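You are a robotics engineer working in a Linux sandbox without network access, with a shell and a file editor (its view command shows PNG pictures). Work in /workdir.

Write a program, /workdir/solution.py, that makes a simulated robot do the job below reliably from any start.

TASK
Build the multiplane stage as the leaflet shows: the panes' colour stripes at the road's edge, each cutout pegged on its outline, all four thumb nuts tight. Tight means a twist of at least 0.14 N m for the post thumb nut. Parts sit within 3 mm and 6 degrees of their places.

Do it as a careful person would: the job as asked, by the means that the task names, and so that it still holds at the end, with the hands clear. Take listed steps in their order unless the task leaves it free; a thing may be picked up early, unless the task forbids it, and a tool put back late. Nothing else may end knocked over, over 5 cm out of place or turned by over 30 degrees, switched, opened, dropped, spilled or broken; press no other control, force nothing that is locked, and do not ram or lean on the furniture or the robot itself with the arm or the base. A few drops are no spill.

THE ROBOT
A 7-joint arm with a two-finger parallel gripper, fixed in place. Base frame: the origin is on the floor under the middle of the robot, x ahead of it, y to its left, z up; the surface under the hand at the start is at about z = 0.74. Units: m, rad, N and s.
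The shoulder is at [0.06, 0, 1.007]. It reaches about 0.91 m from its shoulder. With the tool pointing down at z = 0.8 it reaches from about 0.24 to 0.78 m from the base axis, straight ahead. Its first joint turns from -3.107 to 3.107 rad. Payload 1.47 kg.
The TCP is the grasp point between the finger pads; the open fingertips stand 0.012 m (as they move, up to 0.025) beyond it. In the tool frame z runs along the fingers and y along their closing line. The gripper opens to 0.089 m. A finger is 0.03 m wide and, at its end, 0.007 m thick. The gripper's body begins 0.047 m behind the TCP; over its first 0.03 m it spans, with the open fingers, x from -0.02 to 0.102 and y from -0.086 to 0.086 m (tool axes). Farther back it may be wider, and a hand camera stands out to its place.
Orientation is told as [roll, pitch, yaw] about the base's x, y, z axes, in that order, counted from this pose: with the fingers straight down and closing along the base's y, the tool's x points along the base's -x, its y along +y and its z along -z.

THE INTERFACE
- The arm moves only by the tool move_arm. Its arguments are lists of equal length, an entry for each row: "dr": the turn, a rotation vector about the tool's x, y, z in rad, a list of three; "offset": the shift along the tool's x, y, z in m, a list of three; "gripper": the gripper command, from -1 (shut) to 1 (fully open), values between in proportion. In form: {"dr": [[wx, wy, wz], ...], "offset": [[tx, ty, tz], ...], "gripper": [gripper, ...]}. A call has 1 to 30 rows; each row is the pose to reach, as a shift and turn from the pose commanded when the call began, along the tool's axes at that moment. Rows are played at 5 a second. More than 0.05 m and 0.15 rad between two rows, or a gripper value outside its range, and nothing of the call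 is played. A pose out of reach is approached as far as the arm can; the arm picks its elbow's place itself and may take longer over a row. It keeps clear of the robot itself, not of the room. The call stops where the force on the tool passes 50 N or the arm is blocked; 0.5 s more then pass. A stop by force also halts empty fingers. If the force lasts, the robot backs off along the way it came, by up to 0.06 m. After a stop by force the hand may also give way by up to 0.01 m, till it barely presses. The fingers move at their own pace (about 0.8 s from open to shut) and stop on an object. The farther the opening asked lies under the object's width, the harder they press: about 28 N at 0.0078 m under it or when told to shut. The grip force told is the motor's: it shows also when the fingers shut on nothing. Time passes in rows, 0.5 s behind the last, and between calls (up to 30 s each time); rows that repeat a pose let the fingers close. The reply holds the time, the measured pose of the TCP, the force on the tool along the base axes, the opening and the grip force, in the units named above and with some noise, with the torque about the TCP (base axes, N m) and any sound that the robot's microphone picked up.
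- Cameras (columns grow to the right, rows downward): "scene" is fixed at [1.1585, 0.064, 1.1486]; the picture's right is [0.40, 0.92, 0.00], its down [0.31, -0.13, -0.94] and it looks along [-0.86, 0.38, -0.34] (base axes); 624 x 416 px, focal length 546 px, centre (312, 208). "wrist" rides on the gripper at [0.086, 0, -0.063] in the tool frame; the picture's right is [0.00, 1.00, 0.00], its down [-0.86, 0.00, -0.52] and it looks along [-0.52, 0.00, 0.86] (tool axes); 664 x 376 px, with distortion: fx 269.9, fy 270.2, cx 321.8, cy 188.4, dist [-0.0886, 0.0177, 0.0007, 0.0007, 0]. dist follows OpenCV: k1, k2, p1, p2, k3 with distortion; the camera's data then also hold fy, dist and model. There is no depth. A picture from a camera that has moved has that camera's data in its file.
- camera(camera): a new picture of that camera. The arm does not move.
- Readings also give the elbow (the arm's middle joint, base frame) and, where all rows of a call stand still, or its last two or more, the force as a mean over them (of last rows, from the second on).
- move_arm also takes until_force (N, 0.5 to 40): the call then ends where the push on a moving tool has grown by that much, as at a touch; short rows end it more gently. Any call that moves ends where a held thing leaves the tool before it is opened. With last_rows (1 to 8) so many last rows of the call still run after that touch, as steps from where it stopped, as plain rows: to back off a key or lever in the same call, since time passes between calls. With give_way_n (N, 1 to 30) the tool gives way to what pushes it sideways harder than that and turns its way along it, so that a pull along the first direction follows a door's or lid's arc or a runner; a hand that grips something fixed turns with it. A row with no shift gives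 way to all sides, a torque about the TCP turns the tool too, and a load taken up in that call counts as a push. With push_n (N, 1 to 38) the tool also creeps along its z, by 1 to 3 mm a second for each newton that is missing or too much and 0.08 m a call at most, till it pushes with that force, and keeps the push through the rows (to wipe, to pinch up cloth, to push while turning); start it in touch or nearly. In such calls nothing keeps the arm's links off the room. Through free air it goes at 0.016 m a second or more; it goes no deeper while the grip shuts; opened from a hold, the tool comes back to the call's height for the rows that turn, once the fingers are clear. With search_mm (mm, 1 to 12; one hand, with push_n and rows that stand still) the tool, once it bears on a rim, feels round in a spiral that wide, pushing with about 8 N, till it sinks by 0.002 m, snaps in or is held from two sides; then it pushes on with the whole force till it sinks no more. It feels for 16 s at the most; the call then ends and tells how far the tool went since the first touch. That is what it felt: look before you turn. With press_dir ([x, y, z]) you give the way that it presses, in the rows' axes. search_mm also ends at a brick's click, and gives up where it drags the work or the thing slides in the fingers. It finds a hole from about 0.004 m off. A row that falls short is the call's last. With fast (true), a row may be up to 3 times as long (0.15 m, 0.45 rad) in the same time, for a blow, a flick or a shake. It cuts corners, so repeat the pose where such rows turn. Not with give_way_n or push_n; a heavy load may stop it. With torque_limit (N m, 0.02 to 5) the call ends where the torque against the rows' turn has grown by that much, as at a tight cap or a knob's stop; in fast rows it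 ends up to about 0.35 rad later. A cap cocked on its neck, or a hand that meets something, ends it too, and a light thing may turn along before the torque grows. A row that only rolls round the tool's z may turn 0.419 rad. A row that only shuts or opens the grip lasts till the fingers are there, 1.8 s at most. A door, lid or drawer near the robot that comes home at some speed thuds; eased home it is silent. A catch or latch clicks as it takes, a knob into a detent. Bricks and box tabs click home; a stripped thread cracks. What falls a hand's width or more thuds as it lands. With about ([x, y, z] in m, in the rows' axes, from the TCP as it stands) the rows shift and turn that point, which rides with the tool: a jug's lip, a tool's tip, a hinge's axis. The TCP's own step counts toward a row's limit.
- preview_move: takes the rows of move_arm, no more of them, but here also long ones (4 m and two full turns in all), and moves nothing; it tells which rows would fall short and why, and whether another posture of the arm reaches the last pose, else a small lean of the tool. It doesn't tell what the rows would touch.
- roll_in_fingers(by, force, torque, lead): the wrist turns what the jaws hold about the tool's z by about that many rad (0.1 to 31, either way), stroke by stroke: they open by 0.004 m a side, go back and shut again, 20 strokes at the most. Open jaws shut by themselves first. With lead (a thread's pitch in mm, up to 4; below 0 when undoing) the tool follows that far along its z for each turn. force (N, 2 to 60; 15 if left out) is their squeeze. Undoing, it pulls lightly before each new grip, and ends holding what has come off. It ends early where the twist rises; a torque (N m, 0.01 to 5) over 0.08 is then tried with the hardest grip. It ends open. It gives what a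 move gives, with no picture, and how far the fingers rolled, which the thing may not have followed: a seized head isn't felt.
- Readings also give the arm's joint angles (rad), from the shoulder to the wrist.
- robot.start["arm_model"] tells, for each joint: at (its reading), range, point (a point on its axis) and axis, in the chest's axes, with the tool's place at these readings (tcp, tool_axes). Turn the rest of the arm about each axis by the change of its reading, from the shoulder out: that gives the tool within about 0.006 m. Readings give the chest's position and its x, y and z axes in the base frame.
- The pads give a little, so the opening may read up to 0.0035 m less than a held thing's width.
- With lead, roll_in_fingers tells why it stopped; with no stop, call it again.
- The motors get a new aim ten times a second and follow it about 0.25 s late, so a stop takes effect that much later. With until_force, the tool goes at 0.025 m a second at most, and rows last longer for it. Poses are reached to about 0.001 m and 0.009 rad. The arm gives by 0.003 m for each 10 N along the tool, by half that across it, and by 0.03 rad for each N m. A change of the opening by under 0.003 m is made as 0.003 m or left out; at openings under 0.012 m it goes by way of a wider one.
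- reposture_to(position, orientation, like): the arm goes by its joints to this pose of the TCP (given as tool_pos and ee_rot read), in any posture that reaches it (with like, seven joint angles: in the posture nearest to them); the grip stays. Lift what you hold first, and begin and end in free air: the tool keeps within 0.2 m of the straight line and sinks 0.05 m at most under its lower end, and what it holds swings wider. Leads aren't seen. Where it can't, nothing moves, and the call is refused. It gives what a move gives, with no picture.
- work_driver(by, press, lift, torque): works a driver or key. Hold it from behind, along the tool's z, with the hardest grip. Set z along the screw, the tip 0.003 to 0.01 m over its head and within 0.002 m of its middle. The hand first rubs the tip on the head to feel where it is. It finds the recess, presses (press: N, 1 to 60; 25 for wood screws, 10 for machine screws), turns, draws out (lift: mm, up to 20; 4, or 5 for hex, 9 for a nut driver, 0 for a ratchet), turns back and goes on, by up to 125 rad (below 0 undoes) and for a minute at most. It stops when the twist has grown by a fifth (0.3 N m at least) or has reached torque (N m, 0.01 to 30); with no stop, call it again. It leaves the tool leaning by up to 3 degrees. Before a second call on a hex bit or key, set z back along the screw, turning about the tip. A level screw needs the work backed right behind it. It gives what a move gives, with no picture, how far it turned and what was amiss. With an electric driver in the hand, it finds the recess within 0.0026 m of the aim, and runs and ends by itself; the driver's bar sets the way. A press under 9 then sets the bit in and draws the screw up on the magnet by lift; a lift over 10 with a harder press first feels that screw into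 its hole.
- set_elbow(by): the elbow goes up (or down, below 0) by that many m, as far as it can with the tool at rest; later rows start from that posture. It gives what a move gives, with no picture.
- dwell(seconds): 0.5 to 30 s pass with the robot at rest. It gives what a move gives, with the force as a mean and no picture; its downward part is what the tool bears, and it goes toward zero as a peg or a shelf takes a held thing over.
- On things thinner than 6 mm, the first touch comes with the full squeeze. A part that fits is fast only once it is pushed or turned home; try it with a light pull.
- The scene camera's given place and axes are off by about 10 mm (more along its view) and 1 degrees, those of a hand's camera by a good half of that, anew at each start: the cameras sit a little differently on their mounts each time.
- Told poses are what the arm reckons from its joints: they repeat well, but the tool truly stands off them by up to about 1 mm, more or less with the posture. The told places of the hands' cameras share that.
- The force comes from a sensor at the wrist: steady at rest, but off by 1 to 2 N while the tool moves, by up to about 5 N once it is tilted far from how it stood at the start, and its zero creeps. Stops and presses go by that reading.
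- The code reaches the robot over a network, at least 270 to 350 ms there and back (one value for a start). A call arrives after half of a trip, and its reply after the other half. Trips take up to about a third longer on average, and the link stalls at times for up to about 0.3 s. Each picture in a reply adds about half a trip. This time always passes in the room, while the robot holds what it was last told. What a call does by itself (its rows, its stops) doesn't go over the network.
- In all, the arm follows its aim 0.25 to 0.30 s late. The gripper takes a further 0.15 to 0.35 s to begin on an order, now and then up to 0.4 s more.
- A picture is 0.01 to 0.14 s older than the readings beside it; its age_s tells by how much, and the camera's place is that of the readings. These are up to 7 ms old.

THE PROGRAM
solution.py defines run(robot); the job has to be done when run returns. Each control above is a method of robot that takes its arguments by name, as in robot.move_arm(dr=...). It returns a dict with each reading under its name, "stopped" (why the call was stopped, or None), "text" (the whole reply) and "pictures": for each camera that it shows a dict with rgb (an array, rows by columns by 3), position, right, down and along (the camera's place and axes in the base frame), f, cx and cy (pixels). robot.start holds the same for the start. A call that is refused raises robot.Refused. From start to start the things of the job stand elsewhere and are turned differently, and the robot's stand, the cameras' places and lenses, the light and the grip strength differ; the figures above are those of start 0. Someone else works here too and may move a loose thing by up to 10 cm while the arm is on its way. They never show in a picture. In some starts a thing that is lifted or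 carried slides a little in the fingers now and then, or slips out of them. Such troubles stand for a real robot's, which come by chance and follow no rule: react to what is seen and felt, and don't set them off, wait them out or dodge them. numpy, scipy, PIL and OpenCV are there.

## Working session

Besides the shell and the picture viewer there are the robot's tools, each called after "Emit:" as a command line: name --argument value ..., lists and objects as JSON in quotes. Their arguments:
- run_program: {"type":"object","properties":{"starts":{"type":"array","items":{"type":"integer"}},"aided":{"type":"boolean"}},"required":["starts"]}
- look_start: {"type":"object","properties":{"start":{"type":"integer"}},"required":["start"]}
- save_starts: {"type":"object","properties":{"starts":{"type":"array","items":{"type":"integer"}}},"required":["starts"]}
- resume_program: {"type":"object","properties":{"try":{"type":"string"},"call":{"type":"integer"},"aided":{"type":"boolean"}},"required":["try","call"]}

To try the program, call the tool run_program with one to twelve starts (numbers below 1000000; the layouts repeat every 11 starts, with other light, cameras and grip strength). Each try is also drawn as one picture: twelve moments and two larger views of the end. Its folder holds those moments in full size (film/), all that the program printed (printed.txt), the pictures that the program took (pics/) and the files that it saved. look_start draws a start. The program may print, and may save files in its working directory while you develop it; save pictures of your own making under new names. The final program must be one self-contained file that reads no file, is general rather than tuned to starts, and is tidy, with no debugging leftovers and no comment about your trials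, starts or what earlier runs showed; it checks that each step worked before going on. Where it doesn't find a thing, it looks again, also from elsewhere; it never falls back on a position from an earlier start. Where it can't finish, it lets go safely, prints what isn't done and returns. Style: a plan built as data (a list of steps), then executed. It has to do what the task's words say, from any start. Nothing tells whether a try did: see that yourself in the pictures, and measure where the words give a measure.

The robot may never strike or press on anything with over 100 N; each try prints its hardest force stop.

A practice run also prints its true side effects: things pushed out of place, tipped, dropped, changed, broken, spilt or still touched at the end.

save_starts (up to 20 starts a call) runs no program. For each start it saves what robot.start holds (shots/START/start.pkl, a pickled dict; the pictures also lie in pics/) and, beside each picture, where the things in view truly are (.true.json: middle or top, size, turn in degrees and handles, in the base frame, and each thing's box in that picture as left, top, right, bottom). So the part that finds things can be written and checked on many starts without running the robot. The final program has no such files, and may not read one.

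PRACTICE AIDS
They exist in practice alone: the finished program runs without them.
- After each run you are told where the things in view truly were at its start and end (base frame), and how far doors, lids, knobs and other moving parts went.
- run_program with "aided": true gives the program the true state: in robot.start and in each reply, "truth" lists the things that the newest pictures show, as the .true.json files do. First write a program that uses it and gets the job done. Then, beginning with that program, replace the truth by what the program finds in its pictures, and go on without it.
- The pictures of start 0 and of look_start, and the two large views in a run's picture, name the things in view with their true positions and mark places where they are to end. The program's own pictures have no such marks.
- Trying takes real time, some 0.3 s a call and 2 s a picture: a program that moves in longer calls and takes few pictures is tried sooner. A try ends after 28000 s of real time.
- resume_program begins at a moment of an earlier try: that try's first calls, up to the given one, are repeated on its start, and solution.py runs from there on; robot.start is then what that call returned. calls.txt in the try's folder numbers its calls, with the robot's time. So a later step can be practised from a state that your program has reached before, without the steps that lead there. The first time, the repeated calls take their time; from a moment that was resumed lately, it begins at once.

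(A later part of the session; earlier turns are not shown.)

```bash
cd /workdir; cat src/50_grips.py src/60_scout.py
```

```text
# ---------------------------------------------------------------- choosing grips

RELEASE_GAP, STANDOFF = 7 * MM, 0.04
EASY, UNDER_WAY, DISC_TIP = 5.0, 0.1, 21 * DEG
Way = namedtuple("Way", "grasp flip lean depth gap shift skew roll level")


class Grip:
    """A way to take a part that lies at T. `tool` is the tool's pose for it, `opening` that of the
    fingers on their way in, and `holds` are the poses that the part may then have in the tool:
    skewed fingers turn it into line as they shut."""

    def __init__(self, way, T):
        grasp, lean, roll = way.grasp, way.lean, way.roll
        self.way, self.width, self.lift = way, grasp.width, UP
        self.opening = grasp.width / np.cos(way.skew) + 0.034 * abs(np.tan(way.skew)) + way.depth * abs(np.sin(roll)) + way.gap
        from_corner = min(FINGER_WIDTH / 2, 0.3 * way.depth / max(abs(np.sin(lean)), 1e-6))
        contact = np.array([np.sign(lean) * (from_corner - FINGER_WIDTH / 2) + way.shift, 0, tip_reach(grasp.width)])
        sunk = (way.depth - (from_corner + np.sign(lean) * way.shift) * abs(np.sin(lean))
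                - (grasp.width / 2 + 7 * MM) * abs(np.sin(roll)))
        frame = flat(*(apply(T, grasp.point) - apply(flat(0, 0, 0, yaw_of(T)), grasp.point)), yaw_of(T)) if way.level else T
        yaw = grasp.angle + (way.flip - 0.5) * np.pi
        self.tool, *aligned = (frame @ pose(grasp.point - sunk * UP - axes @ contact, axes) for axes in (
            tool_axes(yaw + way.skew, lean, roll), tool_axes(yaw, lean, roll), tool_axes(yaw, lean)))
        self.holds = [inv(tool) @ T for tool in aligned[:2 if roll else 1]]


def ways_to_grip(shape, fetching):
    """The ways to grip a shape as (cost, way), the cheapest first. A part that is only fetched to
    a better place may be taken more steeply and askew."""
    leans = {"riser": [0, 10, 20, 30], "pane": [0, 10, 20], "cutout": [0, 10, 20, 30, 40], "nut": [0, 5, 8, 11]}[shape.kind]
    lean_cost = 1 / 2 if shape.kind == "nut" and not fetching else 1 / 12
    depths = {1.0: 0, 0.68: {"pane": 3.0, "nut": 0.3}.get(shape.kind, 1.5)}
    shifts, skews, rolls, levels = [0], [0], [0], [False]
    if fetching:
        leans = [0, 10, 20, 30, 40, 47, 54, 60]
        if shape.kind == "nut":
            shifts = [0, 8, -8]
        elif shape.kind == "pane":
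            skews = [0, 10, -10, 20, -20]
        elif shape.kind == "riser":
            depths, skews, rolls = {1.2: 0, 1.0: 0.5}, [0, 15, -15, 30, -30, 45, -45], [0, 10, -10, 20, -20]
        else:
            depths, levels = {2.0: 0.5, 1.6: 0.5, 1.3: 0.5, 1.0: 0, 0.72: 1.5}, [False, True]
    ways = []
    for grasp, flip, lean, depth, gap, shift, skew, roll, level in itertools.product(
            shape.grasps, (0, 1), leans + [-lean for lean in leans[1:5]], depths, (12, 7), shifts, skews, rolls, levels):
        cost = (grasp.cost / (3 if fetching else 1) + abs(lean) * lean_cost + (lean / 40) ** 2 + 0.2 * (lean < 0) + depths[depth]
                + 0.1 * (gap < 12) + abs(shift) / 8 + abs(skew) * shape.radius / 0.9 + abs(roll) / 3 + level * (1 + 3 * (depth < 1.2)))
        ways.append((cost, Way(grasp, flip, lean * DEG, grasp.depth * depth, gap * MM, shift * MM, skew * DEG, roll * DEG, level)))
    return sorted(ways, key=lambda way: way[0])


def backed_off(T, by):
    return T @ flat(0, 0, -by)


class Site:
    """The surroundings of a place, with what it costs to work there. Plans keep the whole of
    their margins; work under way may use up most of them."""

    def __init__(self, world, part, T, margin=1.0):
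        self.world, self.shape, self.T, self.margin, self.known = world, part.shape, T, margin, {}
        self.others, self.own = world.obstacles(T[:3, 3], part), apply(T, part.shape.body)

    def gap(self, poses, opening, points=None):
        return hand_gap(poses, opening, self.others if points is None else points, 1.2 * MM * self.margin)

    def crowding(self, gap):
        return np.inf if gap < LEAST_ROOM * self.margin else 4 * (1 - gap / ROOM) ** 2 + (1 - gap / ROOM)

    def strain(self, tool):
        """The cost of a tool pose near the end of the arm's range, or near the leaflet."""
        spare, twist = wrist_pose(tool)
        if spare < 3 * MM * self.margin or abs(twist) > 2.85 - 0.3 * self.margin or tool[2, 2] > -0.4:
            return np.inf
        return (max(0, 1 - spare / 0.015) + max(0, abs(twist) - 2.0) + 0.05 * abs(twist)
                + 200 * self.world.intrusion(tool))

    def taking(self, grip):
        """The cost of taking the part with a grip; also settles the direction of its lift."""
        tool = grip.tool
        cost = self.strain(tool)
        if cost < np.inf:
            way_in = [backed_off(tool, by) for by in (0, 0.01, 0.025, STANDOFF)]
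            cost += self.crowding(self.gap(way_in, grip.opening, np.vstack([self.others, self.own])))
        if cost == np.inf:
            return cost
        overhead, lifts = self.others[self.others[:, 2] > self.own[:, 2].max() + 8 * MM], []
        for direction in (UP, -tool[:3, 2]):
            shifts = [6 * MM * UP + by * direction for by in (0, 0.015, 0.03, 0.05, 0.08)]
            gap = min(self.gap([tool] + [nudged(tool, shift) for shift in shifts], grip.width),
                      self.gap([nudged(way_in[-1], by * direction) for by in (0.02, 0.045)], grip.opening),
                      *(gap_to(nudged(self.T, shift), self.shape.bounds, overhead) for shift in shifts))
            lifts.append((self.crowding(gap), len(lifts), direction))
        extra, _, grip.lift = min(lifts)
        return cost + extra

    def lowering(self, tool, width, entry):
        """The cost of lowering the tool to a pose from over the entry height, and of opening it there."""
        key = (np.round(tool, 3) + 0.0).tobytes()
            cost = self.strain(tool) + self.strain(raised(tool, entry + 5 * MM))
            if cost < np.inf:
                way_down = [raised(tool, by) for by in (0, 0.008, 0.02, 0.035, 0.055)]
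                cost += self.crowding(min(self.gap(way_down, width + RELEASE_GAP), self.gap([tool], width)))
            self.known[key] = cost

    def seating(self, hold, width, entry):
        """The cheapest (cost, yaw) at which the part, held at `hold`, goes into its seat here."""
        folds = self.shape.folds or 24
        return min((self.lowering(self.T @ flat(0, 0, 0, yaw) @ inv(hold), width, entry), yaw)
                   for yaw in 2 * np.pi * np.arange(folds) / folds)


def choose_grip(world, part, step=None, T=None, limit=np.inf, seat=None):
    """The cheapest (cost, grip) that takes a part from T to its seat for the step; without a step,
    one that only fetches it."""
    site, best = Site(world, part, part.T if T is None else T), (limit, None)
    seat = seat or step and Site(world, part, world.stage @ seat_of(step))
    for cost, way in ways_to_grip(part.shape, step is None):
        if cost >= best[0]:
            break
        if step and part.shape.kind == "nut" and way.lean and can_reach(raised(seat.T, 0.035) @ pose(turn=FINGERS_DOWN), 3 * MM, np.pi):
            continue
        grip = Grip(way, site.T)
        cost += sum(1 + 2 * (failed.flip == way.flip and failed.lean == way.lean) for place, failed in world.failures
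                    if failed.grasp is way.grasp and np.linalg.norm(place - site.T[:3, 3]) < 0.015)
        cost += site.taking(grip)
        if step and cost < best[0]:
            cost += seat.seating(grip.holds[0], grip.width, entry_of(step))[0]
        if cost < best[0]:
            best = cost, grip
    return best


def resting_places(world, part, hold):
    """Poses at which a part could be set down for a new grip: a pane on the tips of the posts,
    beside its holes, and other parts on the open mat. A cutout stays tipped as it is, and a disc is
    tipped so that it falls over its pegs and shows their line."""
    shape = part.shape
    if shape.kind == "pane":
        return [world.stage @ flat(x, 0, POST_HEIGHT * MM + shape.height, yaw) for yaw in (0, np.pi) for x in (-0.012, 0.012)]
    lying = flat(0, 0, 0, -yaw_of(part.T)) @ pose(turn=part.T[:3, :3]) if shape.kind == "cutout" else np.eye(4)
    if shape.hides_pegs:
        lying = pose(turn=(DISC_TIP, 0, 0)) @ flat(0, 0, 0, 0 if part.pegs_known else -np.arctan2(hold[1, 1], hold[1, 0]))
    lying = raised(lying, -apply(lying, shape.body)[:, 2].min())
    things = np.vstack([world.ground[world.ground[:, 2] > MAT_Z + MM], apply(world.stage, SHAPES["base"].body)]
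                       + [other.points for other in world.parts if other is not part])
    things, mat, places = cKDTree(things[:, :2]), cKDTree(world.mat[:, :2]), []
    middles = world.mat[::11]
    for middle in middles[things.query(middles[:, :2])[0] > 17 * MM]:
        for turn in np.arange(0, {"cutout": 360, "riser": 180, "nut": 1}[shape.kind], 45) * DEG:
            T = flat(*middle[:2], MAT_Z, yaw_of(world.stage) + turn) @ lying
            footprint = apply(T, shape.body[::5])[:, :2]
            room = things.query(footprint)[0].min()
            if room > 7 * MM and mat.query(footprint)[0].max() < CELL:
                places.append((np.linalg.norm(middle[:2] - world.stage[:2, 3]) - 12 * min(room, 0.025), T))
    return [T for _, T in sorted(places, key=lambda place: place[0])]


def choose_rest(world, part, hold, width, step, later):
    """Where to set down a part that is held at `hold`, so that in the world `later` it can be taken
    to its seat."""
    seat, best, passed = Site(later, part, later.stage @ seat_of(step)), (np.inf, None), []
    for T in resting_places(world, part, hold):
        if any(np.abs(difference(T, other) / (0.02, 0.02, 1, 9, 9, 0.3)).max() < 1 for other in passed):
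            continue
        cost, yaw = Site(world, part, T).seating(hold, width, 0)
        if cost < EASY:
            passed.append(T)
            T = T @ flat(0, 0, 0, yaw)
            cost += choose_grip(later, part, step, resting(part.shape, T), limit=min(best[0], 2 * EASY), seat=seat)[0]
            best = min(best, (cost, T), key=lambda place: place[0])
        if best[0] < 1 + len(passed) / 6:
            break
    return best[1]


# ---------------------------------------------------------------- getting about and looking

STAGE_Z = MAT_Z + PLATE_THICKNESS * MM
SAFE_Z = STAGE_Z + 0.118
# Rounds of places on the stage to look at, each with the hand's turn; the later ones only when a part is missing.
SURVEY = [([(0, .03), (-.27, .03), (-.28, -.12), (-.05, -.12), (.17, -.12), (.39, -.12), (.29, .03)], -90),
          ([(.45, 0), (.4, -.2), (.13, -.2), (.1, .02), (-.1, .02), (-.13, -.2), (-.4, -.2), (-.45, 0)], -130)]
WATCHED_MIDDLE, WATCHED_SIZE = flat(0, -0.07, 0), (1.25, 0.6)
# How a load may have slid between the pads: mm along the tool's x and z, and its turn.
SLIDES = [(0, 0, 0), (0, 4, 0), (4, 0, 0), (-4, 0, 0), (0, 0, 0.12), (0, 0, -0.12), (0, 3, 0.3), (0, 3, -0.3)]


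class Scout:
    """Takes the hand about over the table, and keeps the world as its camera sees it."""

    def __init__(self, robot):
        self.arm, self.world = Arm(robot), World(None)
        self.held = self.hold = None

    def headroom(self, T):
        """How far the hand and its load are, at a tool pose, over the height at which they clear everything."""
        low = lowest(T, np.vstack([finger_boxes(self.arm.width), BODY_BOXES]))
        return (min(low, lowest(T @ self.hold, self.held.shape.bounds)) if self.held else low) - SAFE_Z

    def aloft(self, T, direction=UP):
        return drawn_in(nudged(T, direction * max(0, -self.headroom(T)) / direction[2]))

    def go(self, *goals, **options):
        stop = self.arm.move(*goals, **options)
        if stop:
            raise Trouble(stop)

    def rise(self, direction=UP, step=0.025):
        if self.headroom(self.arm.aim) < -3 * MM:
            self.go(self.aloft(self.arm.aim, direction), step=step)

    def travel(self, goal):
        """Goes up, over everything, and down to the goal."""
        self.rise()
        over = self.aloft(goal)
        for last_try in (False, True):
            way = between(self.arm.aim, over, self.hold[:3, 3] if self.held else (0, 0, 0))
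            stop = self.arm.move(*map(self.aloft, way), step=0.048)
            if stop and (last_try or stop != FELL_SHORT):
                raise Trouble(stop)
            self.arm.straighten()
            if not stop:
                break
        if np.linalg.norm(difference(self.arm.aim, goal)) > 1.5 * MM:
            self.go(goal, step=0.02)

    def look_at(self, point, yaw, distance=0.3, lean=20 * DEG):
        self.travel(self.aloft(overlook(point, yaw, lean, distance)))
        return self.arm.look()

    def masked(self, view, parts, without=None):
        """The view without what the load and these parts hide."""
        if self.held and self.held is not without:
            view = view.hidden_by(view.tool @ self.hold, self.held.shape.boxes)
        for part in parts:
            if part is not without and part is not self.held:
                view = view.hidden_by(part.T, part.shape.boxes)
        return view

    def find_stage(self):
        """Finds the stage's base, first where the pictures at hand show it and then all round."""
        base, arm = SHAPES["base"], self.arm
        hints = [place for view in (View(arm.robot.start["pictures"]["scene"]), arm.first_view)
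                 for place in Search([view], flat(*view.on_level(view.centre, STAGE_Z)), (1.2, 1.2)).find(base, STAGE_Z, 1)]
        places = [T[:3, 3] for _, T in sorted(hints, key=lambda place: -place[0])]
        places += [apply(flat(*SHOULDER[:2], STAGE_Z, angle * DEG), (0.55, 0, 0)) for angle in (80, 40, 0, -40, -80, -120, 120)]
        for place in places:
            view = self.look_at(place, bearing(place) - np.pi)
            for score, T in Search([view], flat(*place), (0.8, 0.8)).find(base, STAGE_Z, 1):
                log("stage hint", score, T)
                if score > 0.28:
                    views = [self.look_at(T[:3, 3], bearing(T[:3, 3]) + turn * DEG, 0.23, lean * DEG)
                             for turn, lean in ((90, 20), (135, -10), (225, -10), (270, 20))]
                    if self.calibrate(T, views + [view], (16, 16, 12, 12, 8, 6, 4, 3, 2, 2, 2)):
                        return views
        raise Trouble("the stage's base was not found")

    def calibrate(self, T, views, reaches):
        """Fits the base, and with it the camera's mount; tells whether that worked."""
        fit = fit_edges(SHAPES["base"].edges, T, views, (0.02, 0.02, 3 * MM, 0.001, 0.001, 0.1), reaches,
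                        eye_sigma=[6 * MM] * 3 + [0.012] * 3)
        log("calibrate", fit.score, fit.T, difference(self.arm.eye, np.eye(4)) * 1000)
        if fit.score > DOUBTFUL:
            self.world.move_stage(fit.T)
        else:
            self.arm.eye[:] = np.eye(4)
        return fit.score > DOUBTFUL

    def look_round(self, places, turn):
        stage = self.world.stage
        return [self.look_at(apply(stage, (x, y, 0)), yaw_of(stage) + turn * DEG) for x, y in places]

    def first_survey(self):
        """Finds the stage, sets the camera's mount and brightness right, and finds the parts."""
        self.arm.unwind()
        close_views = self.find_stage()
        views = self.look_round(*SURVEY[0])
        if not self.calibrate(self.world.stage, close_views + views, (4, 3, 2, 2, 2)):
            raise Trouble("the stage's base was lost from sight")
        chart = Chart(views, self.world.stage @ flat(0, -0.065, MAT_Z - STAGE_Z), (0.66, 0.27))
        self.arm.gain = float(sum(PALETTE["mat"][0]) / np.median(chart.colours[chart.shown], axis=0).sum())
        for view in views:
            view.image = view.image * self.arm.gain
        self.find_parts(views)

    def survey(self):
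        """Finds the stage and all loose parts anew."""
        views = self.look_round(*SURVEY[0])
        self.relocate_stage(views)
        self.find_parts(views)

    def find_parts(self, views):
        """Picks the loose parts out of the views, and looks from elsewhere for those that are missing."""
        world = self.world
        world.parts = world.built
        wanted = Counter(SHAPES[step.part] for step in PLAN) - Counter(part.shape for part in world.built)
        for places, turn in [([], 0)] + SURVEY[1:]:
            views = views + self.look_round(places, turn)
            search = Search([self.masked(view, world.built) for view in views], world.stage @ WATCHED_MIDDLE, WATCHED_SIZE)
            for shape in sorted(wanted, key=lambda shape: -shape.radius):
                taken = [(part.shape, part.T) for part in world.parts]
                for fit in pick_out(search, shape, wanted[shape], world.levels(shape, bool(places)), taken):
                    world.parts.append(Part(shape, resting(shape, fit.T)))
                    wanted[shape] -= 1
                    log("found", shape.name, fit.merit, inv(world.stage) @ fit.T)
            wanted = +wanted
            if not wanted:
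                break
        log("missing", [shape.name for shape in wanted])
        world.chart_ground(search)

    def fit_stage(self, T, views, sigma, reaches):
        """Fits the base near T, through what is built on it."""
        built = [Part(part.shape, T @ part.seat) for part in self.world.built]
        return fit_edges(SHAPES["base"].edges, T, [self.masked(view, built) for view in views],
                         (sigma, sigma, 0.3 * MM, 0.001, 0.001, 5 * sigma), reaches)

    def follow_stage(self, view):
        """Takes up a small shift of the stage."""
        stage = self.world.stage
        fit = self.fit_stage(stage, [view], 1.5 * MM, (4, 3, 2, 2))
        log("stage", fit.score, fit.count, difference(fit.T, stage) * 1000)
        if fit.score < 0.3:
            raise Trouble("the stage isn't where it was")
        self.world.move_stage(fit.T)

    def relocate_stage(self, views):
        """Finds the stage again, wherever it may have been pushed."""
        stage = self.world.stage
        guesses = [stage] + [T for _, T in Search(views, stage, (0.55, 0.55)).find(SHAPES["base"], stage[2, 3], 3)]
        views = best_views(views, stage[:3, 3], 4)
        fits = [self.fit_stage(self.fit_stage(T, views, 8 * MM, (8, 6, 4, 3)).T, views, 2 * MM, (3, 2, 2)) for T in guesses]
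        fit = max(fits, key=lambda fit: fit.score)
        log("relocate", [round(fit.score, 2) for fit in fits], difference(fit.T, stage) * 1000)
        if fit.score < 0.3:
            raise Trouble("the stage was lost from sight")
        self.world.move_stage(fit.T)

    def refit(self, part, views, guesses=None):
        """Fits a loose part in close views. It has to lie about where it was thought to."""
        shape, views = part.shape, [self.masked(view, self.world.parts, part) for view in views]
        fit = sighting(shape, part.T, views, (3 * MM, 3 * MM, 1.5 * MM, 0.04, 0.04, 0.05), (7, 5, 4, 3, 2, 2))
        if fit.merit < CLEAR or guesses:
            log("refit first", fit.merit)
            fit = max(fit, examine(shape, guesses or [part.T], views, 12), key=lambda fit: fit.merit)
        log("refit", shape.name, fit.merit, fit.score, difference(fit.T, part.T) * 1000, "tilt", tilt_of(fit.T) / DEG)
        if fit.merit < DOUBTFUL:
            raise Trouble(f"the {shape.name} isn't where it was")
        part.T = resting(shape, fit.T)

    def refit_hold(self, view, holds):
        """Fits the load in the fingers, which may have slid there from one of the holds. The hand's
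        shadow spoils the colours, so only the edges count."""
        def best(holds, sigma, reaches):
            fits = [fit_edges(self.held.shape.edges, view.tool @ hold, [view], sigma, reaches, axes=view.tool[:3, :3]) for hold in holds]
            return max(fits, key=lambda fit: fit.score * min(1, fit.count / 15))

        fit = best(holds, (0.8 * MM, 0.6 * MM, 0.8 * MM, 0.012, 0.02, 0.012), (5, 4, 3, 2, 2))
        pads = flat(0, 0, tip_reach(self.arm.opening) - 4 * MM)
        slides = [pads @ pose((x * MM, 0, z * MM), (0, turn, 0)) @ inv(pads) @ holds[0] for x, z, turn in SLIDES]
        slid = best(slides[:1 if fit.score > 0.7 else None], (4 * MM, 1.5 * MM, 4 * MM, 0.04, 0.15, 0.04), (10, 8, 6, 4, 3, 2, 2))
        log("hold", fit.score, difference(inv(view.tool) @ fit.T, holds[0]) * 1000, "slid", slid.score, difference(inv(view.tool) @ slid.T, holds[0]) * 1000)
        fit = slid if slid.score > fit.score + 0.12 else fit
        if fit.score < 0.2:
            raise Trouble(f"the {self.held.shape.name} doesn't sit in the fingers as it should")
        self.hold = inv(view.tool) @ fit.T
```

```bash
cd /workdir; cat src/70_build.py; cat dev/build.py dev/devlog.py dev/ed.py dev/lg.sh dev/pv.py dev/dropdata.py dev/common.py
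```

```text
# ---------------------------------------------------------------- building

HOVER = 3 * MM
TIGHT, TWIST, PITCH = 0.14, 0.22, 1.0
ATTEMPTS = 7


def guide_points(shape):
    """The holes or pegs by which a part finds its seat."""
    if shape.kind == "cutout":
        return np.c_[shape.pegs * MM, np.full(2, -shape.height)]
    xs, ys = {"pane": (POST_X, POST_Y), "riser": (0, POST_Y), "nut": (0, 0)}[shape.kind]
    return np.array([(x * MM, y * MM, -shape.height) for x in (-xs, xs) for y in (-ys, ys)])


def probes(shape):
    """Offsets from its seat at which to offer a part, till it goes in."""
    turns = [flat(0, 0, 0, turn * DEG) for turn in (12, -12, 24, -24) if shape.hides_pegs]
    return [np.eye(4)] * 2 + turns + [flat(*xy, 0) for xy in circle(0, 0, 1.4 * MM, count=6)[[0, 3, 1, 4, 2, 5]]]


class Builder(Scout):
    """Carries out the steps of the plan."""

    def __init__(self, robot):
        super().__init__(robot)
        self.remaining, self.source = list(PLAN), None

    # ---- taking and letting go

    def take(self, part, grip):
        """Picks a part up, looking at it twice on the way in and once in the fingers."""
        arm, shape = self.arm, part.shape
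        log("TAKE", shape.name, inv(self.world.stage) @ part.T, grip)
        self.world.failures.append((part.T[:3, 3], grip.way))
        arm.width = min(FULL_OPENING, grip.opening)
        self.travel(self.aloft(nudged(backed_off(grip.tool, STANDOFF), 0.05 * grip.lift), grip.lift))
        views = []
        for standoff in (STANDOFF, 0.025):
            views.append(arm.look())
            self.refit(part, views)
            grip = Grip(grip.way, part.T)
            if Site(self.world, part, part.T, UNDER_WAY).taking(grip) == np.inf:
                raise Rethink(f"the {shape.name} lies otherwise than it seemed")
            self.go(backed_off(grip.tool, standoff), step=0.025)
        if arm.slide(grip.tool[:3, 3] - arm.aim[:3, 3], 4, 4 * MM):
            short = (grip.tool[:3, 3] - arm.T[:3, 3]) @ grip.tool[:3, 2]
            log("approach stopped", short * 1000)
            self.go(backed_off(arm.aim, MM if short < 1.5 * MM else STANDOFF), step=0.02)
            if short >= 1.5 * MM:
                raise Trouble(f"something is in the way of the {shape.name}")
        miss = inv(arm.T) @ grip.tool
        arm.set_opening(0)
        log("gripped", arm.opening, grip.width, difference(miss, np.eye(4)) * 1000)
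        if not -4.5 * MM < arm.opening - grip.width < 3 * MM:
            arm.set_opening(min(FULL_OPENING, grip.opening))
            self.go(backed_off(arm.aim, STANDOFF), step=0.02)
            raise Trouble(f"the grip on the {shape.name} failed")
        holds = [nudged(miss @ hold, (0, -miss[1, 3], 0)) for hold in grip.holds]
        self.held, self.hold, self.source = part, holds[0], part.T
        self.go(raised(arm.aim, 6 * MM), step=3 * MM)
        self.rise(grip.lift)
        self.refit_hold(arm.look(), holds)
        self.world.failures.pop()

    def let_go(self, gap=RELEASE_GAP):
        """Opens the fingers a little and draws them away upwards."""
        arm, part = self.arm, self.held
        part.T = arm.T @ self.hold
        arm.set_opening(min(FULL_OPENING, arm.opening + MM + gap))
        self.held = None
        self.go(raised(arm.aim, 0.015), step=5 * MM)
        self.rise()

    def lower(self, by, force, step):
        """Lowers the load till it bears on something; tells whether it does."""
        arm = self.arm
        bottom = arm.aim[2, 3] - by
        while arm.aim[2, 3] > bottom + 0.5 * MM:
            before = arm.T[2, 3]
            stopped = arm.slide((0, 0, bottom - arm.aim[2, 3]), force, step)
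            log("lower", stopped, (arm.T[2, 3] - bottom) * 1000, np.array(arm.reading["ft_force"]), arm.reading["ft_torque"])
            if arm.opening < 3 * MM:
                raise Trouble(f"the {self.held.shape.name} slipped out of the fingers")
            if not stopped or before - arm.T[2, 3] < 0.5 * MM:
                return stopped
        return False

    def put_down(self, T):
        """Sets the load down at a pose on the table; tells whether the place was free."""
        arm = self.arm
        log("PUT DOWN", inv(self.world.stage) @ T)
        tool = T @ inv(self.hold)
        self.travel(raised(tool, 0.035))
        self.lower(0.027, 3, 5 * MM) or self.lower(0.013, 2, 1.5 * MM)
        log("put down at", (arm.T[2, 3] - tool[2, 3]) * 1000)
        if arm.T[2, 3] - tool[2, 3] > 6 * MM:
            self.world.block(T, self.held.shape)
            self.rise()
            return False
        self.go(raised(arm.aim, 0.5 * MM))
        self.let_go()
        return True

    # ---- moving a part to where it can be taken better

    def outlook(self, part):
        """The step in which a part will be built in, and the world as it will be by then."""
        index = [step.part for step in self.remaining].index(part.shape.name)
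        return self.remaining[index], self.world.after(self.remaining[:index])

    def fetch(self, part):
        """Moves a part to a place from which it can be taken to its seat."""
        world, shape = self.world, part.shape
        grip = choose_grip(world, part)[1]
        if not grip:
            return self.make_room(part)
        place = choose_rest(world, part, grip.holds[0], grip.width, *self.outlook(part))
        if place is None:
            raise Trouble(f"there's no place to set the {shape.name} down")
        self.take(part, grip)
        self.set_aside(place)
        part.T = resting(shape, part.T)
        self.refit(part, [self.arm.look(), self.look_at(part.T[:3, 3], tool_yaw(self.arm.aim) + 0.5, 0.2)],
                   postures(shape, part.T) if shape.kind == "cutout" else None)
        if shape.hides_pegs and not part.pegs_known and tilt_of(part.T) < 0.2:
            part.T = part.T @ flat(0, 0, 0, np.pi / 2)
        part.pegs_known = True

    def set_aside(self, place=None):
        """Sets the load down at the place or, if that won't do, at another."""
        world, part, width = self.world, self.held, self.arm.opening
        for _ in range(4):
            if place is None or Site(world, part, place, UNDER_WAY).lowering(place @ inv(self.hold), width, 0) == np.inf:
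                place = choose_rest(world, part, self.hold, width, *self.outlook(part))
            if self.put_down(self.source if place is None else place):
                return
            place = None
        raise Trouble(f"there's no place to set the {part.shape.name} down")

    def make_room(self, part):
        """Moves away the nearest of the loose things that hem a part in."""
        near = cKDTree(part.points)
        gaps = {other: near.query(other.points)[0].min() for other in self.world.loose if other is not part}
        for other in sorted(gaps, key=gaps.get):
            if gaps[other] < 0.05 and choose_grip(self.world, other)[1]:
                return self.fetch(other)
        raise Trouble(f"there's no way to grip the {part.shape.name}")

    def clear_the_way(self):
        """Fetches the parts that the growing stage would keep the hand from."""
        for part in self.world.loose:
            step, later = self.outlook(part)
            if (step is not self.remaining[0] and part.shape.kind != "pane"
                    and np.linalg.norm(part.T[:2, 3] - later.stage[:2, 3]) < 0.2
                    and not choose_grip(later, part, step, limit=EASY)[1]):
                self.fetch(part)

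    # ---- seating

    def support(self, step, view):
        """The stage's frame as the step's part finds it: a cutout goes by the pane that it stands on."""
        self.follow_stage(view)
        if SHAPES[step.part].kind != "cutout":
            return self.world.stage
        pane = [part for part in self.world.built if part.shape.kind == "pane"][-1]
        over = [part for part in self.world.built if part.seat[2, 3] > pane.seat[2, 3]]
        fit = fit_edges(pane.shape.edges, pane.T, [self.masked(view, over)], (MM, MM, 0.3 * MM, 0.002, 0.002, 0.01), (4, 3, 2, 2))
        log("pane", fit.score, difference(fit.T, pane.T) * 1000)
        return raised(fit.T, -pane.seat[2, 3])

    def insert(self, step):
        """Lowers the load into its seat, feeling round for it if need be; returns the seat."""
        arm, part, world = self.arm, self.held, self.world
        shape, entry, width = part.shape, entry_of(step), arm.opening
        site = Site(world, part, world.stage @ seat_of(step), UNDER_WAY)
        cost, yaw = site.seating(self.hold, width, entry)
        if cost == np.inf:
            raise Trouble(f"the {shape.name} can't be seated as it is held")
        seat = seat_of(step) @ flat(0, 0, 0, yaw)
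        log("INSERT", step, cost)
        self.travel(raised(world.stage @ seat, entry + 0.012) @ inv(self.hold))
        for probe in probes(shape):
            view = arm.look()
            self.refit_hold(view, [self.hold])
            goal = self.support(step, view) @ seat @ probe
            if Site(world, part, goal, UNDER_WAY).lowering(goal @ inv(self.hold), width, entry) == np.inf:
                log("probe skipped")
                continue
            hover = raised(goal, entry + HOVER) @ inv(self.hold)
            self.go(hover, step=0.01)
            error = arm.settle(hover, apply(self.hold, guide_points(shape)), 0.5 * MM if shape.kind == "nut" else 0.7 * MM, 4)
            log("settled", error * 1000)
            if self.press_home(shape, goal, entry):
                return seat
            self.go(raised(hover, 3 * MM), step=0.01)
        raise Trouble(f"the {shape.name} would not go into its seat")

    def press_home(self, shape, goal, entry):
        """Lowers the load from just over its entry; tells whether it got down to the goal."""
        def height():
            return (self.arm.T @ self.hold)[2, 3] - goal[2, 3]

        if shape.kind == "nut":
            return self.lower(HOVER + 4 * MM, 2, MM) and self.screw_down(goal)
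        self.lower(HOVER + 7 * MM, 1.5 if shape.kind == "pane" else 2, MM)
        log("entered", (height() - entry) * 1000)
        if height() > entry - 2.5 * MM:
            return False
        if height() > 7 * MM:
            self.lower(height() - 4 * MM, 5, 4 * MM)
        if height() > -0.5 * MM:
            self.lower(height() + 2.5 * MM, 4, 1.5 * MM)
        log("home", difference(self.arm.T @ self.hold, goal) * 1000)
        return height() < 2.2 * MM

    def screw_down(self, goal):
        """Turns the nut that stands on its post down till it is tight."""
        arm = self.arm
        log("nut on post", difference(arm.T @ self.hold, goal) * 1000)
        self.go(raised(arm.aim, 0.7 * MM))
        for _ in range(4):
            reply = arm.adopt(arm.robot.roll_in_fingers(by=12, force=15, torque=TWIST, lead=PITCH))
            arm.width = arm.opening
            log("roll", difference(arm.T @ self.hold, goal) * 1000, reply["text"])
            arm.look()  # dev
            if reply["stopped"]:
                break
        return True

    def is_seated(self, shape, seat, views):
        """Whether the views show such a part in this seat; gives the seat as it is seen, or None."""
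        stage = self.world.stage
        views = [self.masked(view, [part for part in self.world.built if part.seat[2, 3] >= seat[2, 3] - MM]) for view in views]
        fit = sighting(shape, stage @ seat, views, (1.5 * MM, 1.5 * MM, 0.7 * MM, 0.01, 0.01, 0.04), (5, 4, 3, 2, 2))
        seen = inv(stage) @ fit.T
        error = difference(seen, seat)
        log("seated?", shape.name, fit.merit, fit.score, error * 1000)
        if fit.merit > DOUBTFUL and np.linalg.norm(error[:3]) < 2.7 * MM and np.linalg.norm(error[3:]) < 5 * DEG:
            return flat(*seen[:2, 3], seat[2, 3], yaw_of(seen))
        return None

    def install(self, step):
        """Brings a part to its seat, by way of a better place if need be, and checks it there."""
        world = self.world
        for fetched in range(4):
            parts = [part for part in world.loose if part.shape.name == step.part]
            if not parts:
                raise Trouble(f"no {step.part} was found")
            (cost, grip), part = min(((choose_grip(world, part, step, limit=12), part) for part in parts), key=lambda choice: choice[0][0])
            log("STEP", step, cost)
            if grip and part.pegs_known and (cost < EASY or fetched or not choose_grip(world, part, limit=cost - 4)[1]):
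                break
            self.fetch(part)
        else:
            raise Trouble(f"the {step.part} can't be taken to its seat")
        self.take(part, grip)
        seat = self.insert(step)
        self.let_go()
        view = self.arm.look()
        part.seat = self.is_seated(part.shape, seat, [view])
        if part.seat is None:
            raise Trouble(f"the {step.part} doesn't sit in its seat")
        world.move_stage(world.stage)

    # ---- steps

    def recover(self):
        """Frees the hand and takes stock again."""
        arm = self.arm
        if self.held and arm.opening < 3 * MM:
            self.held = None
        self.rise()
        if self.held:
            self.set_aside()
        arm.width = FULL_OPENING
        self.survey()
        step = self.remaining[0]
        shape, seat = SHAPES[step.part], self.world.stage @ seat_of(step)
        if shape.kind != "nut":
            views = [self.look_at(seat[:3, 3], yaw_of(seat) + turn * DEG, 0.2) for turn in (-120, -60)]
            seen = self.is_seated(shape, seat_of(step), views)
            if seen is not None:
                self.world.parts = [part for part in self.world.parts if part.seat is not None or not overlap(shape, seat, part.shape, part.T)]
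                self.world.parts.append(Part(shape, seat, seen))
                return True
        return False

    def carry_out(self, step):
        """Does a step, and tries it again after any trouble."""
        trouble, fresh = None, len(self.remaining) == len(PLAN)
        for _ in range(ATTEMPTS):
            try:
                if trouble and not isinstance(trouble, Rethink):
                    fresh = True
                    if self.recover():
                        break
                if fresh:
                    self.clear_the_way()
                self.install(step)
                break
            except Trouble as new:
                trouble = new
                log("TROUBLE", new)
        else:
            raise trouble
        self.remaining.pop(0)

    def withdraw(self):
        """Sets down what is still held and takes the hand clear."""
        try:
            if self.held and self.arm.opening > 3 * MM:
                self.rise()
                self.set_aside(self.source)
            self.rise()
            self.arm.width = FULL_OPENING
            self.go(drawn_in(raised(self.arm.aim, 0.06)))
        except Trouble as trouble:
            print(f"The hand could not be taken clear: {trouble}.")


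def run(robot):
    builder = Builder(robot)
    dev_start(builder)  # dev
    try:
        builder.first_survey()
        for step in PLAN:
            builder.carry_out(step)
        print("The stage is built and its four nuts are tight.")
    except Trouble as trouble:
        print(f"Stopped, because {trouble}. Not done: {', '.join(step.part for step in builder.remaining)}.")
    builder.withdraw()
    dev_end(builder)  # dev
import glob,sys,re
t=''.join(open(f).read() for f in sorted(glob.glob('/workdir/src/*.py')))
if len(sys.argv)>1:
    t+=open('/workdir/dev/devlog.py').read()+''.join(open(f).read() for f in sys.argv[2:])
else:
    t='\n'.join(l for l in t.split('\n') if not re.match(r'\s*log\(',l) and not l.endswith('# dev'))
compile(t,'s','exec'); open('/workdir/solution.py','w').write(t); print(t.count('\n'),'lines')


import pickle, time as _time
_B = {}
def _fmt(x):
    if isinstance(x, np.ndarray) and x.shape == (4, 4):
        return "<%.1f %.1f %.1f y%.1f t%.1f>" % (*(x[:3, 3] * 1000), yaw_of(x) / DEG, tilt_of(x) / DEG)
    if isinstance(x, np.ndarray):
        return "[" + " ".join("%.1f" % v for v in x) + "]"
    if isinstance(x, Grip):
        w = x.way
        return 'g%d,%d/%d f%d l%d d%.0f' % (w[0].point[0] * 1000, w[0].point[1] * 1000, w[0].angle / DEG, w.flip, round(w[2] / DEG), w[3] * 1000) + (' gap7' if w.gap < .01 else '') + ''.join(
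            ' %s%d' % (n, round(v)) for n, v in (('sh', w.shift * 1000), ('sk', w.skew / DEG), ('ro', w.roll / DEG), ('lev', w.level)) if v) + ('' if x.lift is UP else ' axial')
    if isinstance(x, (float, np.floating)):
        return "%.3g" % x
    if isinstance(x, Step):
        return "%s(%d,%d)" % x[:3]
    return str(x).replace("\n", " | ")
def log(*a):
    b = _B.get("b")
    with open("log.txt", "a") as f:
        print("%4d p%d" % (b.arm.reading["clock"] if b else 0, _B.get("n", 0)), *map(_fmt, a), file=f)
    if a[0] == "TROUBLE":
        _B.setdefault("t", []).append(str(a[1])[:60])
def dev_start(b):
    _B.update(b=b, n=1, meta=[])
    look = b.arm.look
    def counted():
        v = look(); _B["n"] += 1; w = b.world
        _B["meta"].append(dict(n=_B["n"], clock=b.arm.reading["clock"], eye=b.arm.eye.copy(), gain=b.arm.gain, opening=b.arm.opening, stage=w.stage, held=b.held and b.held.shape.name, hold=b.hold,
                               parts=[(p.shape.name, p.T, p.seat) for p in w.parts]))
        pickle.dump(_B["meta"], open("meta.pkl", "wb"))
        return v
    b.arm.look = counted
def dev_end(b):
    print("t", round(b.arm.reading["clock"]), "cpu", round(_time.process_time()), "troubles", _B.get("t"))
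import glob
def sub(f,a,b):
    f=glob.glob(f'/workdir/src/{f}*')[0]; t=open(f).read(); assert t.count(a)==1,(f,a,t.count(a)); open(f,'w').write(t.replace(a,b))
def cut(f,a,z,b):
    """replace from a up to (not including) z"""
    f=glob.glob(f'/workdir/src/{f}*')[0]; t=open(f).read(); assert t.count(a)==1,(f,a,t.count(a)); i=t.index(a); j=t.index(z,i+1) if z else len(t); open(f,'w').write(t[:i]+b+t[j:])
#!/bin/bash
# lg.sh run from to [pattern] : log lines between two clock times
awk -v a=$2 -v b=$3 '$1>=a && $1<=b' /workdir/runs/$1/log.txt | grep -E "${4:-.}" | grep -v " found " | sed -e 's/clock.*ft_force/F/; s/| chest position[^|]*| chest axes[^|]*//' | cut -c1-${W:-150}
"""pv.py run pics... : sheet of the program's pictures with the world overlaid (held part in magenta)."""
from common import *
g=src(); globals().update(g)
def run_dir(r): return sorted(glob.glob(f'/workdir/runs/*_start{r}' if '_' not in r else f'/workdir/runs/{r}'))[-1]
def get(r,n):
    d=run_dir(r); m=[x for x in pickle.load(open(d+'/meta.pkl','rb')) if x['n']==n][0]
    f=[f for f in sorted(glob.glob(d+'/pics/*wrist.png'),key=lambda f:int(os.path.basename(f).split('_')[0])) if not os.path.basename(f).startswith('000')][n-1]
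    v=View(pic(f),m['eye']); v.image=v.image*np.float32(m['gain']); v.tool=v.told@inv(MOUNT)
    v=v.hidden_by(v.tool,np.vstack([finger_boxes(m['opening']+MM),BODY_BOXES[:1]]))
    return v,m
if __name__=='__main__':
    ims=[]; a=sys.argv[1:]; mode='full'
    for x in a:
        if x in('full','tcp','raw'): mode=x; continue
        r,n=x.split(':'); v,m=get(r,int(n))
        items=[(SHAPES[m['held']].edges,v.tool@m['hold'])] if m['held'] else [(SHAPES[n_].edges,T) for n_,T,s in m['parts']]
        if mode=='raw': im=np.clip(v.image,0,255).astype(np.uint8)[...,::-1].copy()
        elif mode=='full': im=overlay(v,items,1)
        else:
            im=overlay(v,items,3); c=(v.project(apply(v.tool,[(0,0,.028)]))[0]*3).astype(int); im=cv2.copyMakeBorder(im,300,300,300,300,0)[c[1]+100:c[1]+476,c[0]+134:c[0]+466].copy()
        cv2.putText(im,x,(3,14),0,.5,(0,255,255),1); ims.append(im)
    per=1328//ims[0].shape[1]; ims+=[ims[0]*0]*(-len(ims)%min(per,len(ims)))
    cv2.imwrite('/workdir/tmp/a.png',np.vstack([np.hstack(ims[i:i+per]) for i in range(0,len(ims),per)]))
from pv import *
def survey(s):
    r=f'014_start{s}'; L=open(run_dir(r)+'/log.txt').read().split('\n')
    n0=[int(l.split()[1][1:]) for l in L if ' SURVEY' in l][0]
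    M=pickle.load(open(run_dir(r)+'/meta.pkl','rb')); last=M[-1]['n']
    close=[int(l.split()[1][1:]) for l in L if ' CLOSE' in l]
    end=close[0] if close else last
    views=[get(r,n)[0] for n in range(n0+1,end+1)]
    cl=[get(r,n)[0] for n in range(end+1,last+1)]
    tr=pickle.load(open(run_dir(r)+'/truth.pkl','rb')); things={}
    for x in tr[n0:]:
        for t in x or []: things[t['name'],tuple(np.round(t['centre'],2))]=t
    return views,cl,get(r,end)[1],list(things.values())
if __name__=='__main__':
    ims=[]
    for s in sys.argv[1:]:
        views,cl,m,things=survey(s)
        c=Chart(views[:7],m['stage']@flat(0,-0.06,0),(0.66,0.42)).picture[::-1]
        im=np.clip(c,0,255).astype(np.uint8)[...,::-1].copy(); cv2.putText(im,s,(3,14),0,.5,(0,0,255),1); ims.append(im)
    ims+=[ims[0]*0]*(len(ims)%2)
    cv2.imwrite('/workdir/tmp/a.png',np.vstack([np.hstack(ims[i:i+2]) for i in range(0,len(ims),2)]))
import sys,pickle,glob,json,os
import numpy as np,cv2
np.set_printoptions(precision=4,suppress=True,linewidth=160)
def src(*names):
    g={}
    for f in sorted(glob.glob('/workdir/src/*.py')):
        if not names or os.path.basename(f)[:2] in names: exec(compile(open(f).read(),f,'exec'),g)
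    g.pop('__builtins__'); 
    import builtins; g['__builtins__']=builtins
    return g
def pic(f):
    if f.endswith('.pkl'):
        r=pickle.load(open(f,'rb')); return r['pictures'].get('wrist') or r['pictures']['scene']
    p=json.load(open(f[:-4]+'.json')); p['rgb']=cv2.imread(f)[...,::-1].copy(); return p
def overlay(view,items,s=2,crop=None):
    im=cv2.resize(np.clip(view.image,0,255).astype(np.uint8)[...,::-1],None,fx=s,fy=s,interpolation=cv2.INTER_CUBIC); allp=[]
    for e,T in items:
        i,p,o=e.seen(T,view); allp.append(p)
        for u,v in (p+0.5)*s-0.5: cv2.circle(im,(int(u*16),int(v*16)),12,(255,0,255),-1,cv2.LINE_AA,4)
    if crop:
        p=np.vstack(allp); c=((p.min(0)+p.max(0))/2*s).astype(int) if len(p) else np.array([332*s,188*s],int)
        w,h=crop; im=cv2.copyMakeBorder(im,h,h,w,w,0); im=im[c[1]+h//2:c[1]+h//2+h,c[0]+w//2:c[0]+w//2+w]
    return im
def rect(view,T,w,h,res):
    u,v=np.meshgrid((np.arange(int(round(w/res)))+.5)*res-w/2,h/2-(np.arange(int(round(h/res)))+.5)*res)
    P=np.stack([u,v,0*u],-1)*1e-3@T[:3,:3].T+T[:3,3]; uv=view.project(P)
    return view.sample(uv,how=cv2.INTER_CUBIC),view.shows(P,uv)
def ruler(im,w,h,res,step=10,lines=False):
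    im=np.ascontiguousarray(np.clip(im,0,255).astype(np.uint8)[...,::-1])
    for k in range(-50,51):
        x=int(round((k*step+w/2)/res-.5)); y=int(round((h/2-k*step)/res-.5))
        if 0<=x<im.shape[1]: cv2.line(im,(x,0),(x,8),(255,0,255),1); cv2.putText(im,str(k*step),(x-8,20),0,0.35,(255,0,255),1)
        if 0<=y<im.shape[0]: cv2.line(im,(0,y),(8,y),(255,0,255),1); cv2.putText(im,str(k*step),(10,y+4),0,0.35,(255,0,255),1)
    return im
from sheet import sheet
```

```bash
cd /workdir; ls runs | cut -c1-3 | uniq -c | tr '\n' ' '; echo; for d in runs/013_*; do echo $d $(grep -c TAKE $d/log.txt) $(grep TROUBLE $d/log.txt | cut -c1-70 | tr '\n' ';' | cut -c1-260); done; f=$(grep -l " roll " runs/013_*/log.txt | head -1); grep -E " roll |nut on post" $f | sed -e 's/clock.*fingers rolled/ rolled/' | cut -c1-420 | head -8; grep " roll " $f | head -1; ls $(dirname $f)
```

```text
      1 002       1 003       1 004       1 005       1 006       1 007      11 008      11 009       2 010       1 011       1 012       4 013      11 014 
runs/013_start44 28 448 p66 TROUBLE the medium riser can't be seated as it is held; 534 p78 TROUBLE the medium riser can't be seated as it is held; 873 p125 TROUBLE stopped in row 6: the held thing left the tool; the ;1026 p151 TROUBLE stopped in row 5: the held thing left the t
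runs/013_start46 36 197 p34 TROUBLE the thumb nut doesn't sit in the fingers as it should; 205 p34 TROUBLE the thumb nut slipped out of the fingers; 300 p51 TROUBLE there's no way to grip the thumb nut; 393 p68 TROUBLE there's no way to grip the thumb nut; 771 p118 TROUBLE the s
runs/013_start48 21 123 p21 TROUBLE stopped in row 6: the held thing left the tool; the c; 186 p33 TROUBLE stopped in row 5: the held thing left the tool; the c; 455 p71 TROUBLE the blue pane doesn't sit in the fingers as it should; 684 p106 TROUBLE the cloud can't be seated as
runs/013_start49 21 485 p79 TROUBLE the medium riser would not go into its seat; 565 p91 TROUBLE the medium riser can't be seated as it is held; 671 p106 TROUBLE the arm fell short; 725 p116 TROUBLE the arm fell short; 777 p126 TROUBLE the arm fell short; 832 p136 TROUBLE the ar
1092 p162 nut on post [-0.6 0.3 6.2 3.2 2.2 0.3]
1134 p162 roll [-0.3 -1.0 5.4 -7.6 -2.3 -2568.8]  rolled: 12.008 | strokes: 5
1184 p163 roll [0.2 -1.3 4.1 -8.8 9.8 -2018.5]  rolled: 12.008 | strokes: 5
1234 p164 roll [0.5 -1.4 2.5 14.7 16.5 -1447.0]  rolled: 12.008 | strokes: 5
1259 p165 roll [-0.1 0.0 2.5 28.8 0.8 28.3]  rolled: 1.082 | strokes: 3 | stopped: the twist at the wrist rose to the torque asked for
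1295 p171 nut on post [-0.6 0.3 5.5 4.8 -2.9 0.8]
1336 p171 roll [0.1 1.2 3.2 -8.4 3.5 -2584.3]  rolled: 12.008 | strokes: 5
1385 p172 roll [-0.8 -0.5 2.0 -8.1 12.8 -2017.1]  rolled: 12.008 | strokes: 5
1134 p162 roll [-0.3 -1.0 5.4 -7.6 -2.3 -2568.8] clock: 1134.5 | tool_pos: [0.2263, 0.4719, 0.8732] | ee_rot: [0.004, 0.0, 1.88] | ft_force: [-0.3, 1.0, -0.5] | mean force: [-0.29, 0.91, -0.53] | ft_torque: [-0.12, -0.02, 0.03] | opening: 0.032 | grasp_force: 0.1 | joint angles: [1.033, 0.218, 0.206, 2.059, -0.054, 0.873, 2.532] | elbow: [0.109, 0.103, 1.2821] | chest position: [-0.0001, -0.0, 1.0069] | chest axes: [[1.0, 0.0, 0.0], [0.0, 1.0, 0.0], [0.0, 0.0, 1.0]] | fingers rolled: 12.008 | strokes: 5
calls.txt
film
film.png
log.txt
meta.pkl
pics
printed.txt
solution.py
```

```bash
cd /workdir; for f in runs/013_*/log.txt runs/01[012]_*/log.txt; do echo $f; grep -E " roll |nut on post" $f | sed -e 's/clock.*ee_rot/ rot/; s/| ft_force[^|]*//; s/| grasp_force[^|]*| joint angles: \[[^,]*,[^,]*,[^,]*,[^,]*,[^,]*,[^,]*,/q7/; s/| elbow.*fingers rolled/ rolled/' | cut -c1-290; done | head -40; grep -c "left the tool" runs/014_*/log.txt runs/01[0-3]*/log.txt | tr '\n' ' '
```

```text
runs/013_start44/log.txt
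1092 p162 nut on post [-0.6 0.3 6.2 3.2 2.2 0.3]
1134 p162 roll [-0.3 -1.0 5.4 -7.6 -2.3 -2568.8]  rot: [0.004, 0.0, 1.88] | mean force: [-0.29, 0.91, -0.53] | ft_torque: [-0.12, -0.02, 0.03] | opening: 0.032 q7 2.532]  rolled: 12.008 | strokes: 5
1184 p163 roll [0.2 -1.3 4.1 -8.8 9.8 -2018.5]  rot: [0.002, -0.014, 2.43] | mean force: [-0.42, 0.83, 0.34] | ft_torque: [-0.08, -0.03, 0.03] | opening: 0.032 q7 1.993]  rolled: 12.008 | strokes: 5
1234 p164 roll [0.5 -1.4 2.5 14.7 16.5 -1447.0]  rot: [-0.021, -0.009, 3.001] | mean force: [-0.42, 0.96, -0.38] | ft_torque: [-0.12, -0.05, 0.03] | opening: 0.032 q7 1.44]  rolled: 12.008 | strokes: 5
1259 p165 roll [-0.1 0.0 2.5 28.8 0.8 28.3]  rot: [-0.01, 0.023, -1.805] | mean force: [-0.78, 0.71, -0.31] | ft_torque: [-0.08, -0.1, 0.03] | opening: 0.0317 q7 0.005]  rolled: 1.082 | strokes: 3 | stopped: the twist at the wrist rose to the torque asked for
1295 p171 nut on post [-0.6 0.3 5.5 4.8 -2.9 0.8]
1336 p171 roll [0.1 1.2 3.2 -8.4 3.5 -2584.3]  rot: [0.009, -0.003, 1.869] | mean force: [-1.07, 0.09, 0.0] | ft_torque: [-0.08, -0.12, 0.03] | opening: 0.0317 q7 2.306]  rolled: 12.008 | strokes: 5
1385 p172 roll [-0.8 -0.5 2.0 -8.1 12.8 -2017.1]  rot: [0.004, -0.014, 2.435] | mean force: [-0.82, 0.73, -0.12] | ft_torque: [-0.1, -0.11, 0.03] | opening: 0.0295 q7 1.768]  rolled: 12.008 | strokes: 5
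1443 p173 roll [-0.6 -0.6 0.2 -4.1 26.2 -944.0]  rot: [-0.014, -0.023, -2.773] | mean force: [-0.69, 0.58, -0.25] | ft_torque: [-0.07, -0.08, 0.03] | opening: 0.0301 q7 0.757]  rolled: 11.292 | strokes: 6 | stopped: it turns too hard, or the strokes slip, at about 0.19 N m
1475 p179 nut on post [-0.3 -0.3 4.2 3.0 -1.6 2.6]
1518 p179 roll [-0.4 0.2 2.3 8.2 7.2 -2580.6]  rot: [-0.009, -0.002, 1.874] | mean force: [-0.85, 0.57, -0.18] | ft_torque: [-0.06, -0.11, 0.03] | opening: 0.0295 q7 2.562]  rolled: 12.008 | strokes: 5
1568 p180 roll [-0.4 -0.3 1.7 8.6 -5.2 -2014.3]  rot: [-0.007, 0.009, 2.438] | mean force: [-0.83, 0.7, 0.18] | ft_torque: [-0.08, -0.1, 0.02] | opening: 0.0295 q7 2.042]  rolled: 12.008 | strokes: 5
1618 p181 roll [-0.7 -0.5 -0.2 12.7 -6.4 -1456.1]  rot: [-0.009, 0.014, 2.997] | mean force: [-1.17, 0.8, -0.22] | ft_torque: [-0.08, -0.14, 0.02] | opening: 0.0295 q7 1.524]  rolled: 12.008 | strokes: 5
1643 p182 roll [-0.3 -0.3 -0.5 7.3 -19.2 186.0]  rot: [0.016, 0.012, -1.644] | mean force: [-0.75, 0.54, 0.06] | ft_torque: [-0.06, -0.11, 0.02] | opening: 0.0295 q7 -0.009]  rolled: 1.082 | strokes: 3 | stopped: the twist at the wrist rose to the torque asked for
runs/013_start46/log.txt
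1803 p268 nut on post [0.1 -0.3 5.9 -0.5 1.5 -1.2]
1846 p268 roll [-0.0 -0.3 4.0 -12.1 2.3 -2577.4]  rot: [0.007, 0.007, 1.344] | mean force: [-0.11, 0.49, -0.5] | ft_torque: [-0.07, 0.04, 0.04] | opening: 0.0295 q7 2.644]  rolled: 12.008 | strokes: 5
1895 p269 roll [-0.1 -0.4 3.1 -16.2 9.0 -2011.9]  rot: [0.014, 0.0, 1.909] | mean force: [-0.25, 0.36, -0.43] | ft_torque: [-0.06, 0.03, 0.03] | opening: 0.0295 q7 2.122]  rolled: 12.008 | strokes: 5
1955 p270 roll [0.3 -0.5 0.3 -16.3 21.9 -1449.8]  rot: [0.014, -0.016, 2.471] | mean force: [-0.24, 0.28, -0.33] | ft_torque: [-0.05, 0.01, 0.03] | opening: 0.03 q7 1.662]  rolled: 12.008 | strokes: 6
1971 p271 roll [1.5 -0.7 0.2 -6.7 20.7 -1067.6]  rot: [0.003, -0.017, 2.852] | mean force: [-0.24, 0.32, -0.2] | ft_torque: [-0.07, 0.01, 0.04] | opening: 0.0307 q7 1.302]  rolled: 0.576 | strokes: 2 | stopped: the twist at the wrist rose to the torque asked for
2083 p284 nut on post [0.5 -0.1 7.0 1.2 -2.6 -2.1]
2126 p284 roll [1.3 0.4 5.9 146.1 152.5 -2564.8]  rot: [-0.044, -0.065, 1.358] | mean force: [-0.58, -0.19, 0.31] | ft_torque: [-0.09, 0.03, 0.03] | opening: 0.0317 q7 2.649]  rolled: 12.008 | strokes: 5
2175 p285 roll [1.4 -0.5 4.4 112.1 102.6 -2014.8]  rot: [-0.075, -0.019, 1.911] | mean force: [-0.78, 0.23, 0.15] | ft_torque: [-0.13, -0.05, 0.02] | opening: 0.03 q7 2.103]  rolled: 12.008 | strokes: 5
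2237 p286 roll [2.0 -0.2 3.5 43.6 38.9 -1051.5]  rot: [-0.049, 0.061, 2.875] | mean force: [-0.68, 0.88, 0.15] | ft_torque: [-0.11, -0.06, 0.03] | opening: 0.0305 q7 1.164]  rolled: 11.083 | strokes: 6 | stopped: it turns too hard, or the strokes slip, at about 0.18 N m
2269 p292 nut on post [-0.1 -0.1 6.7 1.9 -5.1 4.7]
2312 p292 roll [-0.3 -1.1 5.1 -4.0 3.5 -2579.5]  rot: [0.005, 0.002, 1.601] | mean force: [-1.01, 0.54, 0.28] | ft_torque: [-0.09, -0.07, 0.04] | opening: 0.0295 q7 2.536]  rolled: 12.008 | strokes: 5
2361 p293 roll [0.7 -1.3 3.9 -17.3 11.6 -2020.5]  rot: [0.016, -0.007, 2.161] | mean force: [-0.93, 0.52, -0.03] | ft_torque: [-0.11, -0.07, 0.03] | opening: 0.0295 q7 2.016]  rolled: 12.008 | strokes: 5
2410 p294 roll [1.3 -1.3 1.5 -12.6 11.1 -1458.4]  rot: [0.012, -0.012, 2.723] | mean force: [-0.94, 0.22, -0.39] | ft_torque: [-0.06, -0.1, 0.04] | opening: 0.0295 q7 1.496]  rolled: 12.008 | strokes: 5
2433 p295 roll [0.3 0.8 1.6 -13.6 17.1 162.8]  rot: [-0.005, -0.021, -1.939] | mean force: [-1.11, 0.07, -0.22] | ft_torque: [-0.03, -0.12, 0.04] | opening: 0.0295 q7 -0.012]  rolled: 1.1 | strokes: 3 | stopped: the twist at the wrist rose to the torque asked for
runs/013_start48/log.txt
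runs/013_start49/log.txt
runs/010_start33/log.txt
runs/010_start37/log.txt
runs/014_start55/log.txt:0 runs/014_start56/log.txt:0 runs/014_start57/log.txt:1 runs/014_start58/log.txt:0 runs/014_start59/log.txt:0 runs/014_start60/log.txt:0 runs/014_start61/log.txt:0 runs/014_start62/log.txt:1 runs/014_start63/log.txt:4 runs/014_start64/log.txt:2 runs/014_start65/log.txt:0 runs/010_start33/log.txt:0 runs/010_start37/log.txt:1 runs/013_start44/log.txt:2 runs/013_start46/log.txt:1 runs/013_start48/log.txt:2 runs/013_start49/log.txt:0 
```

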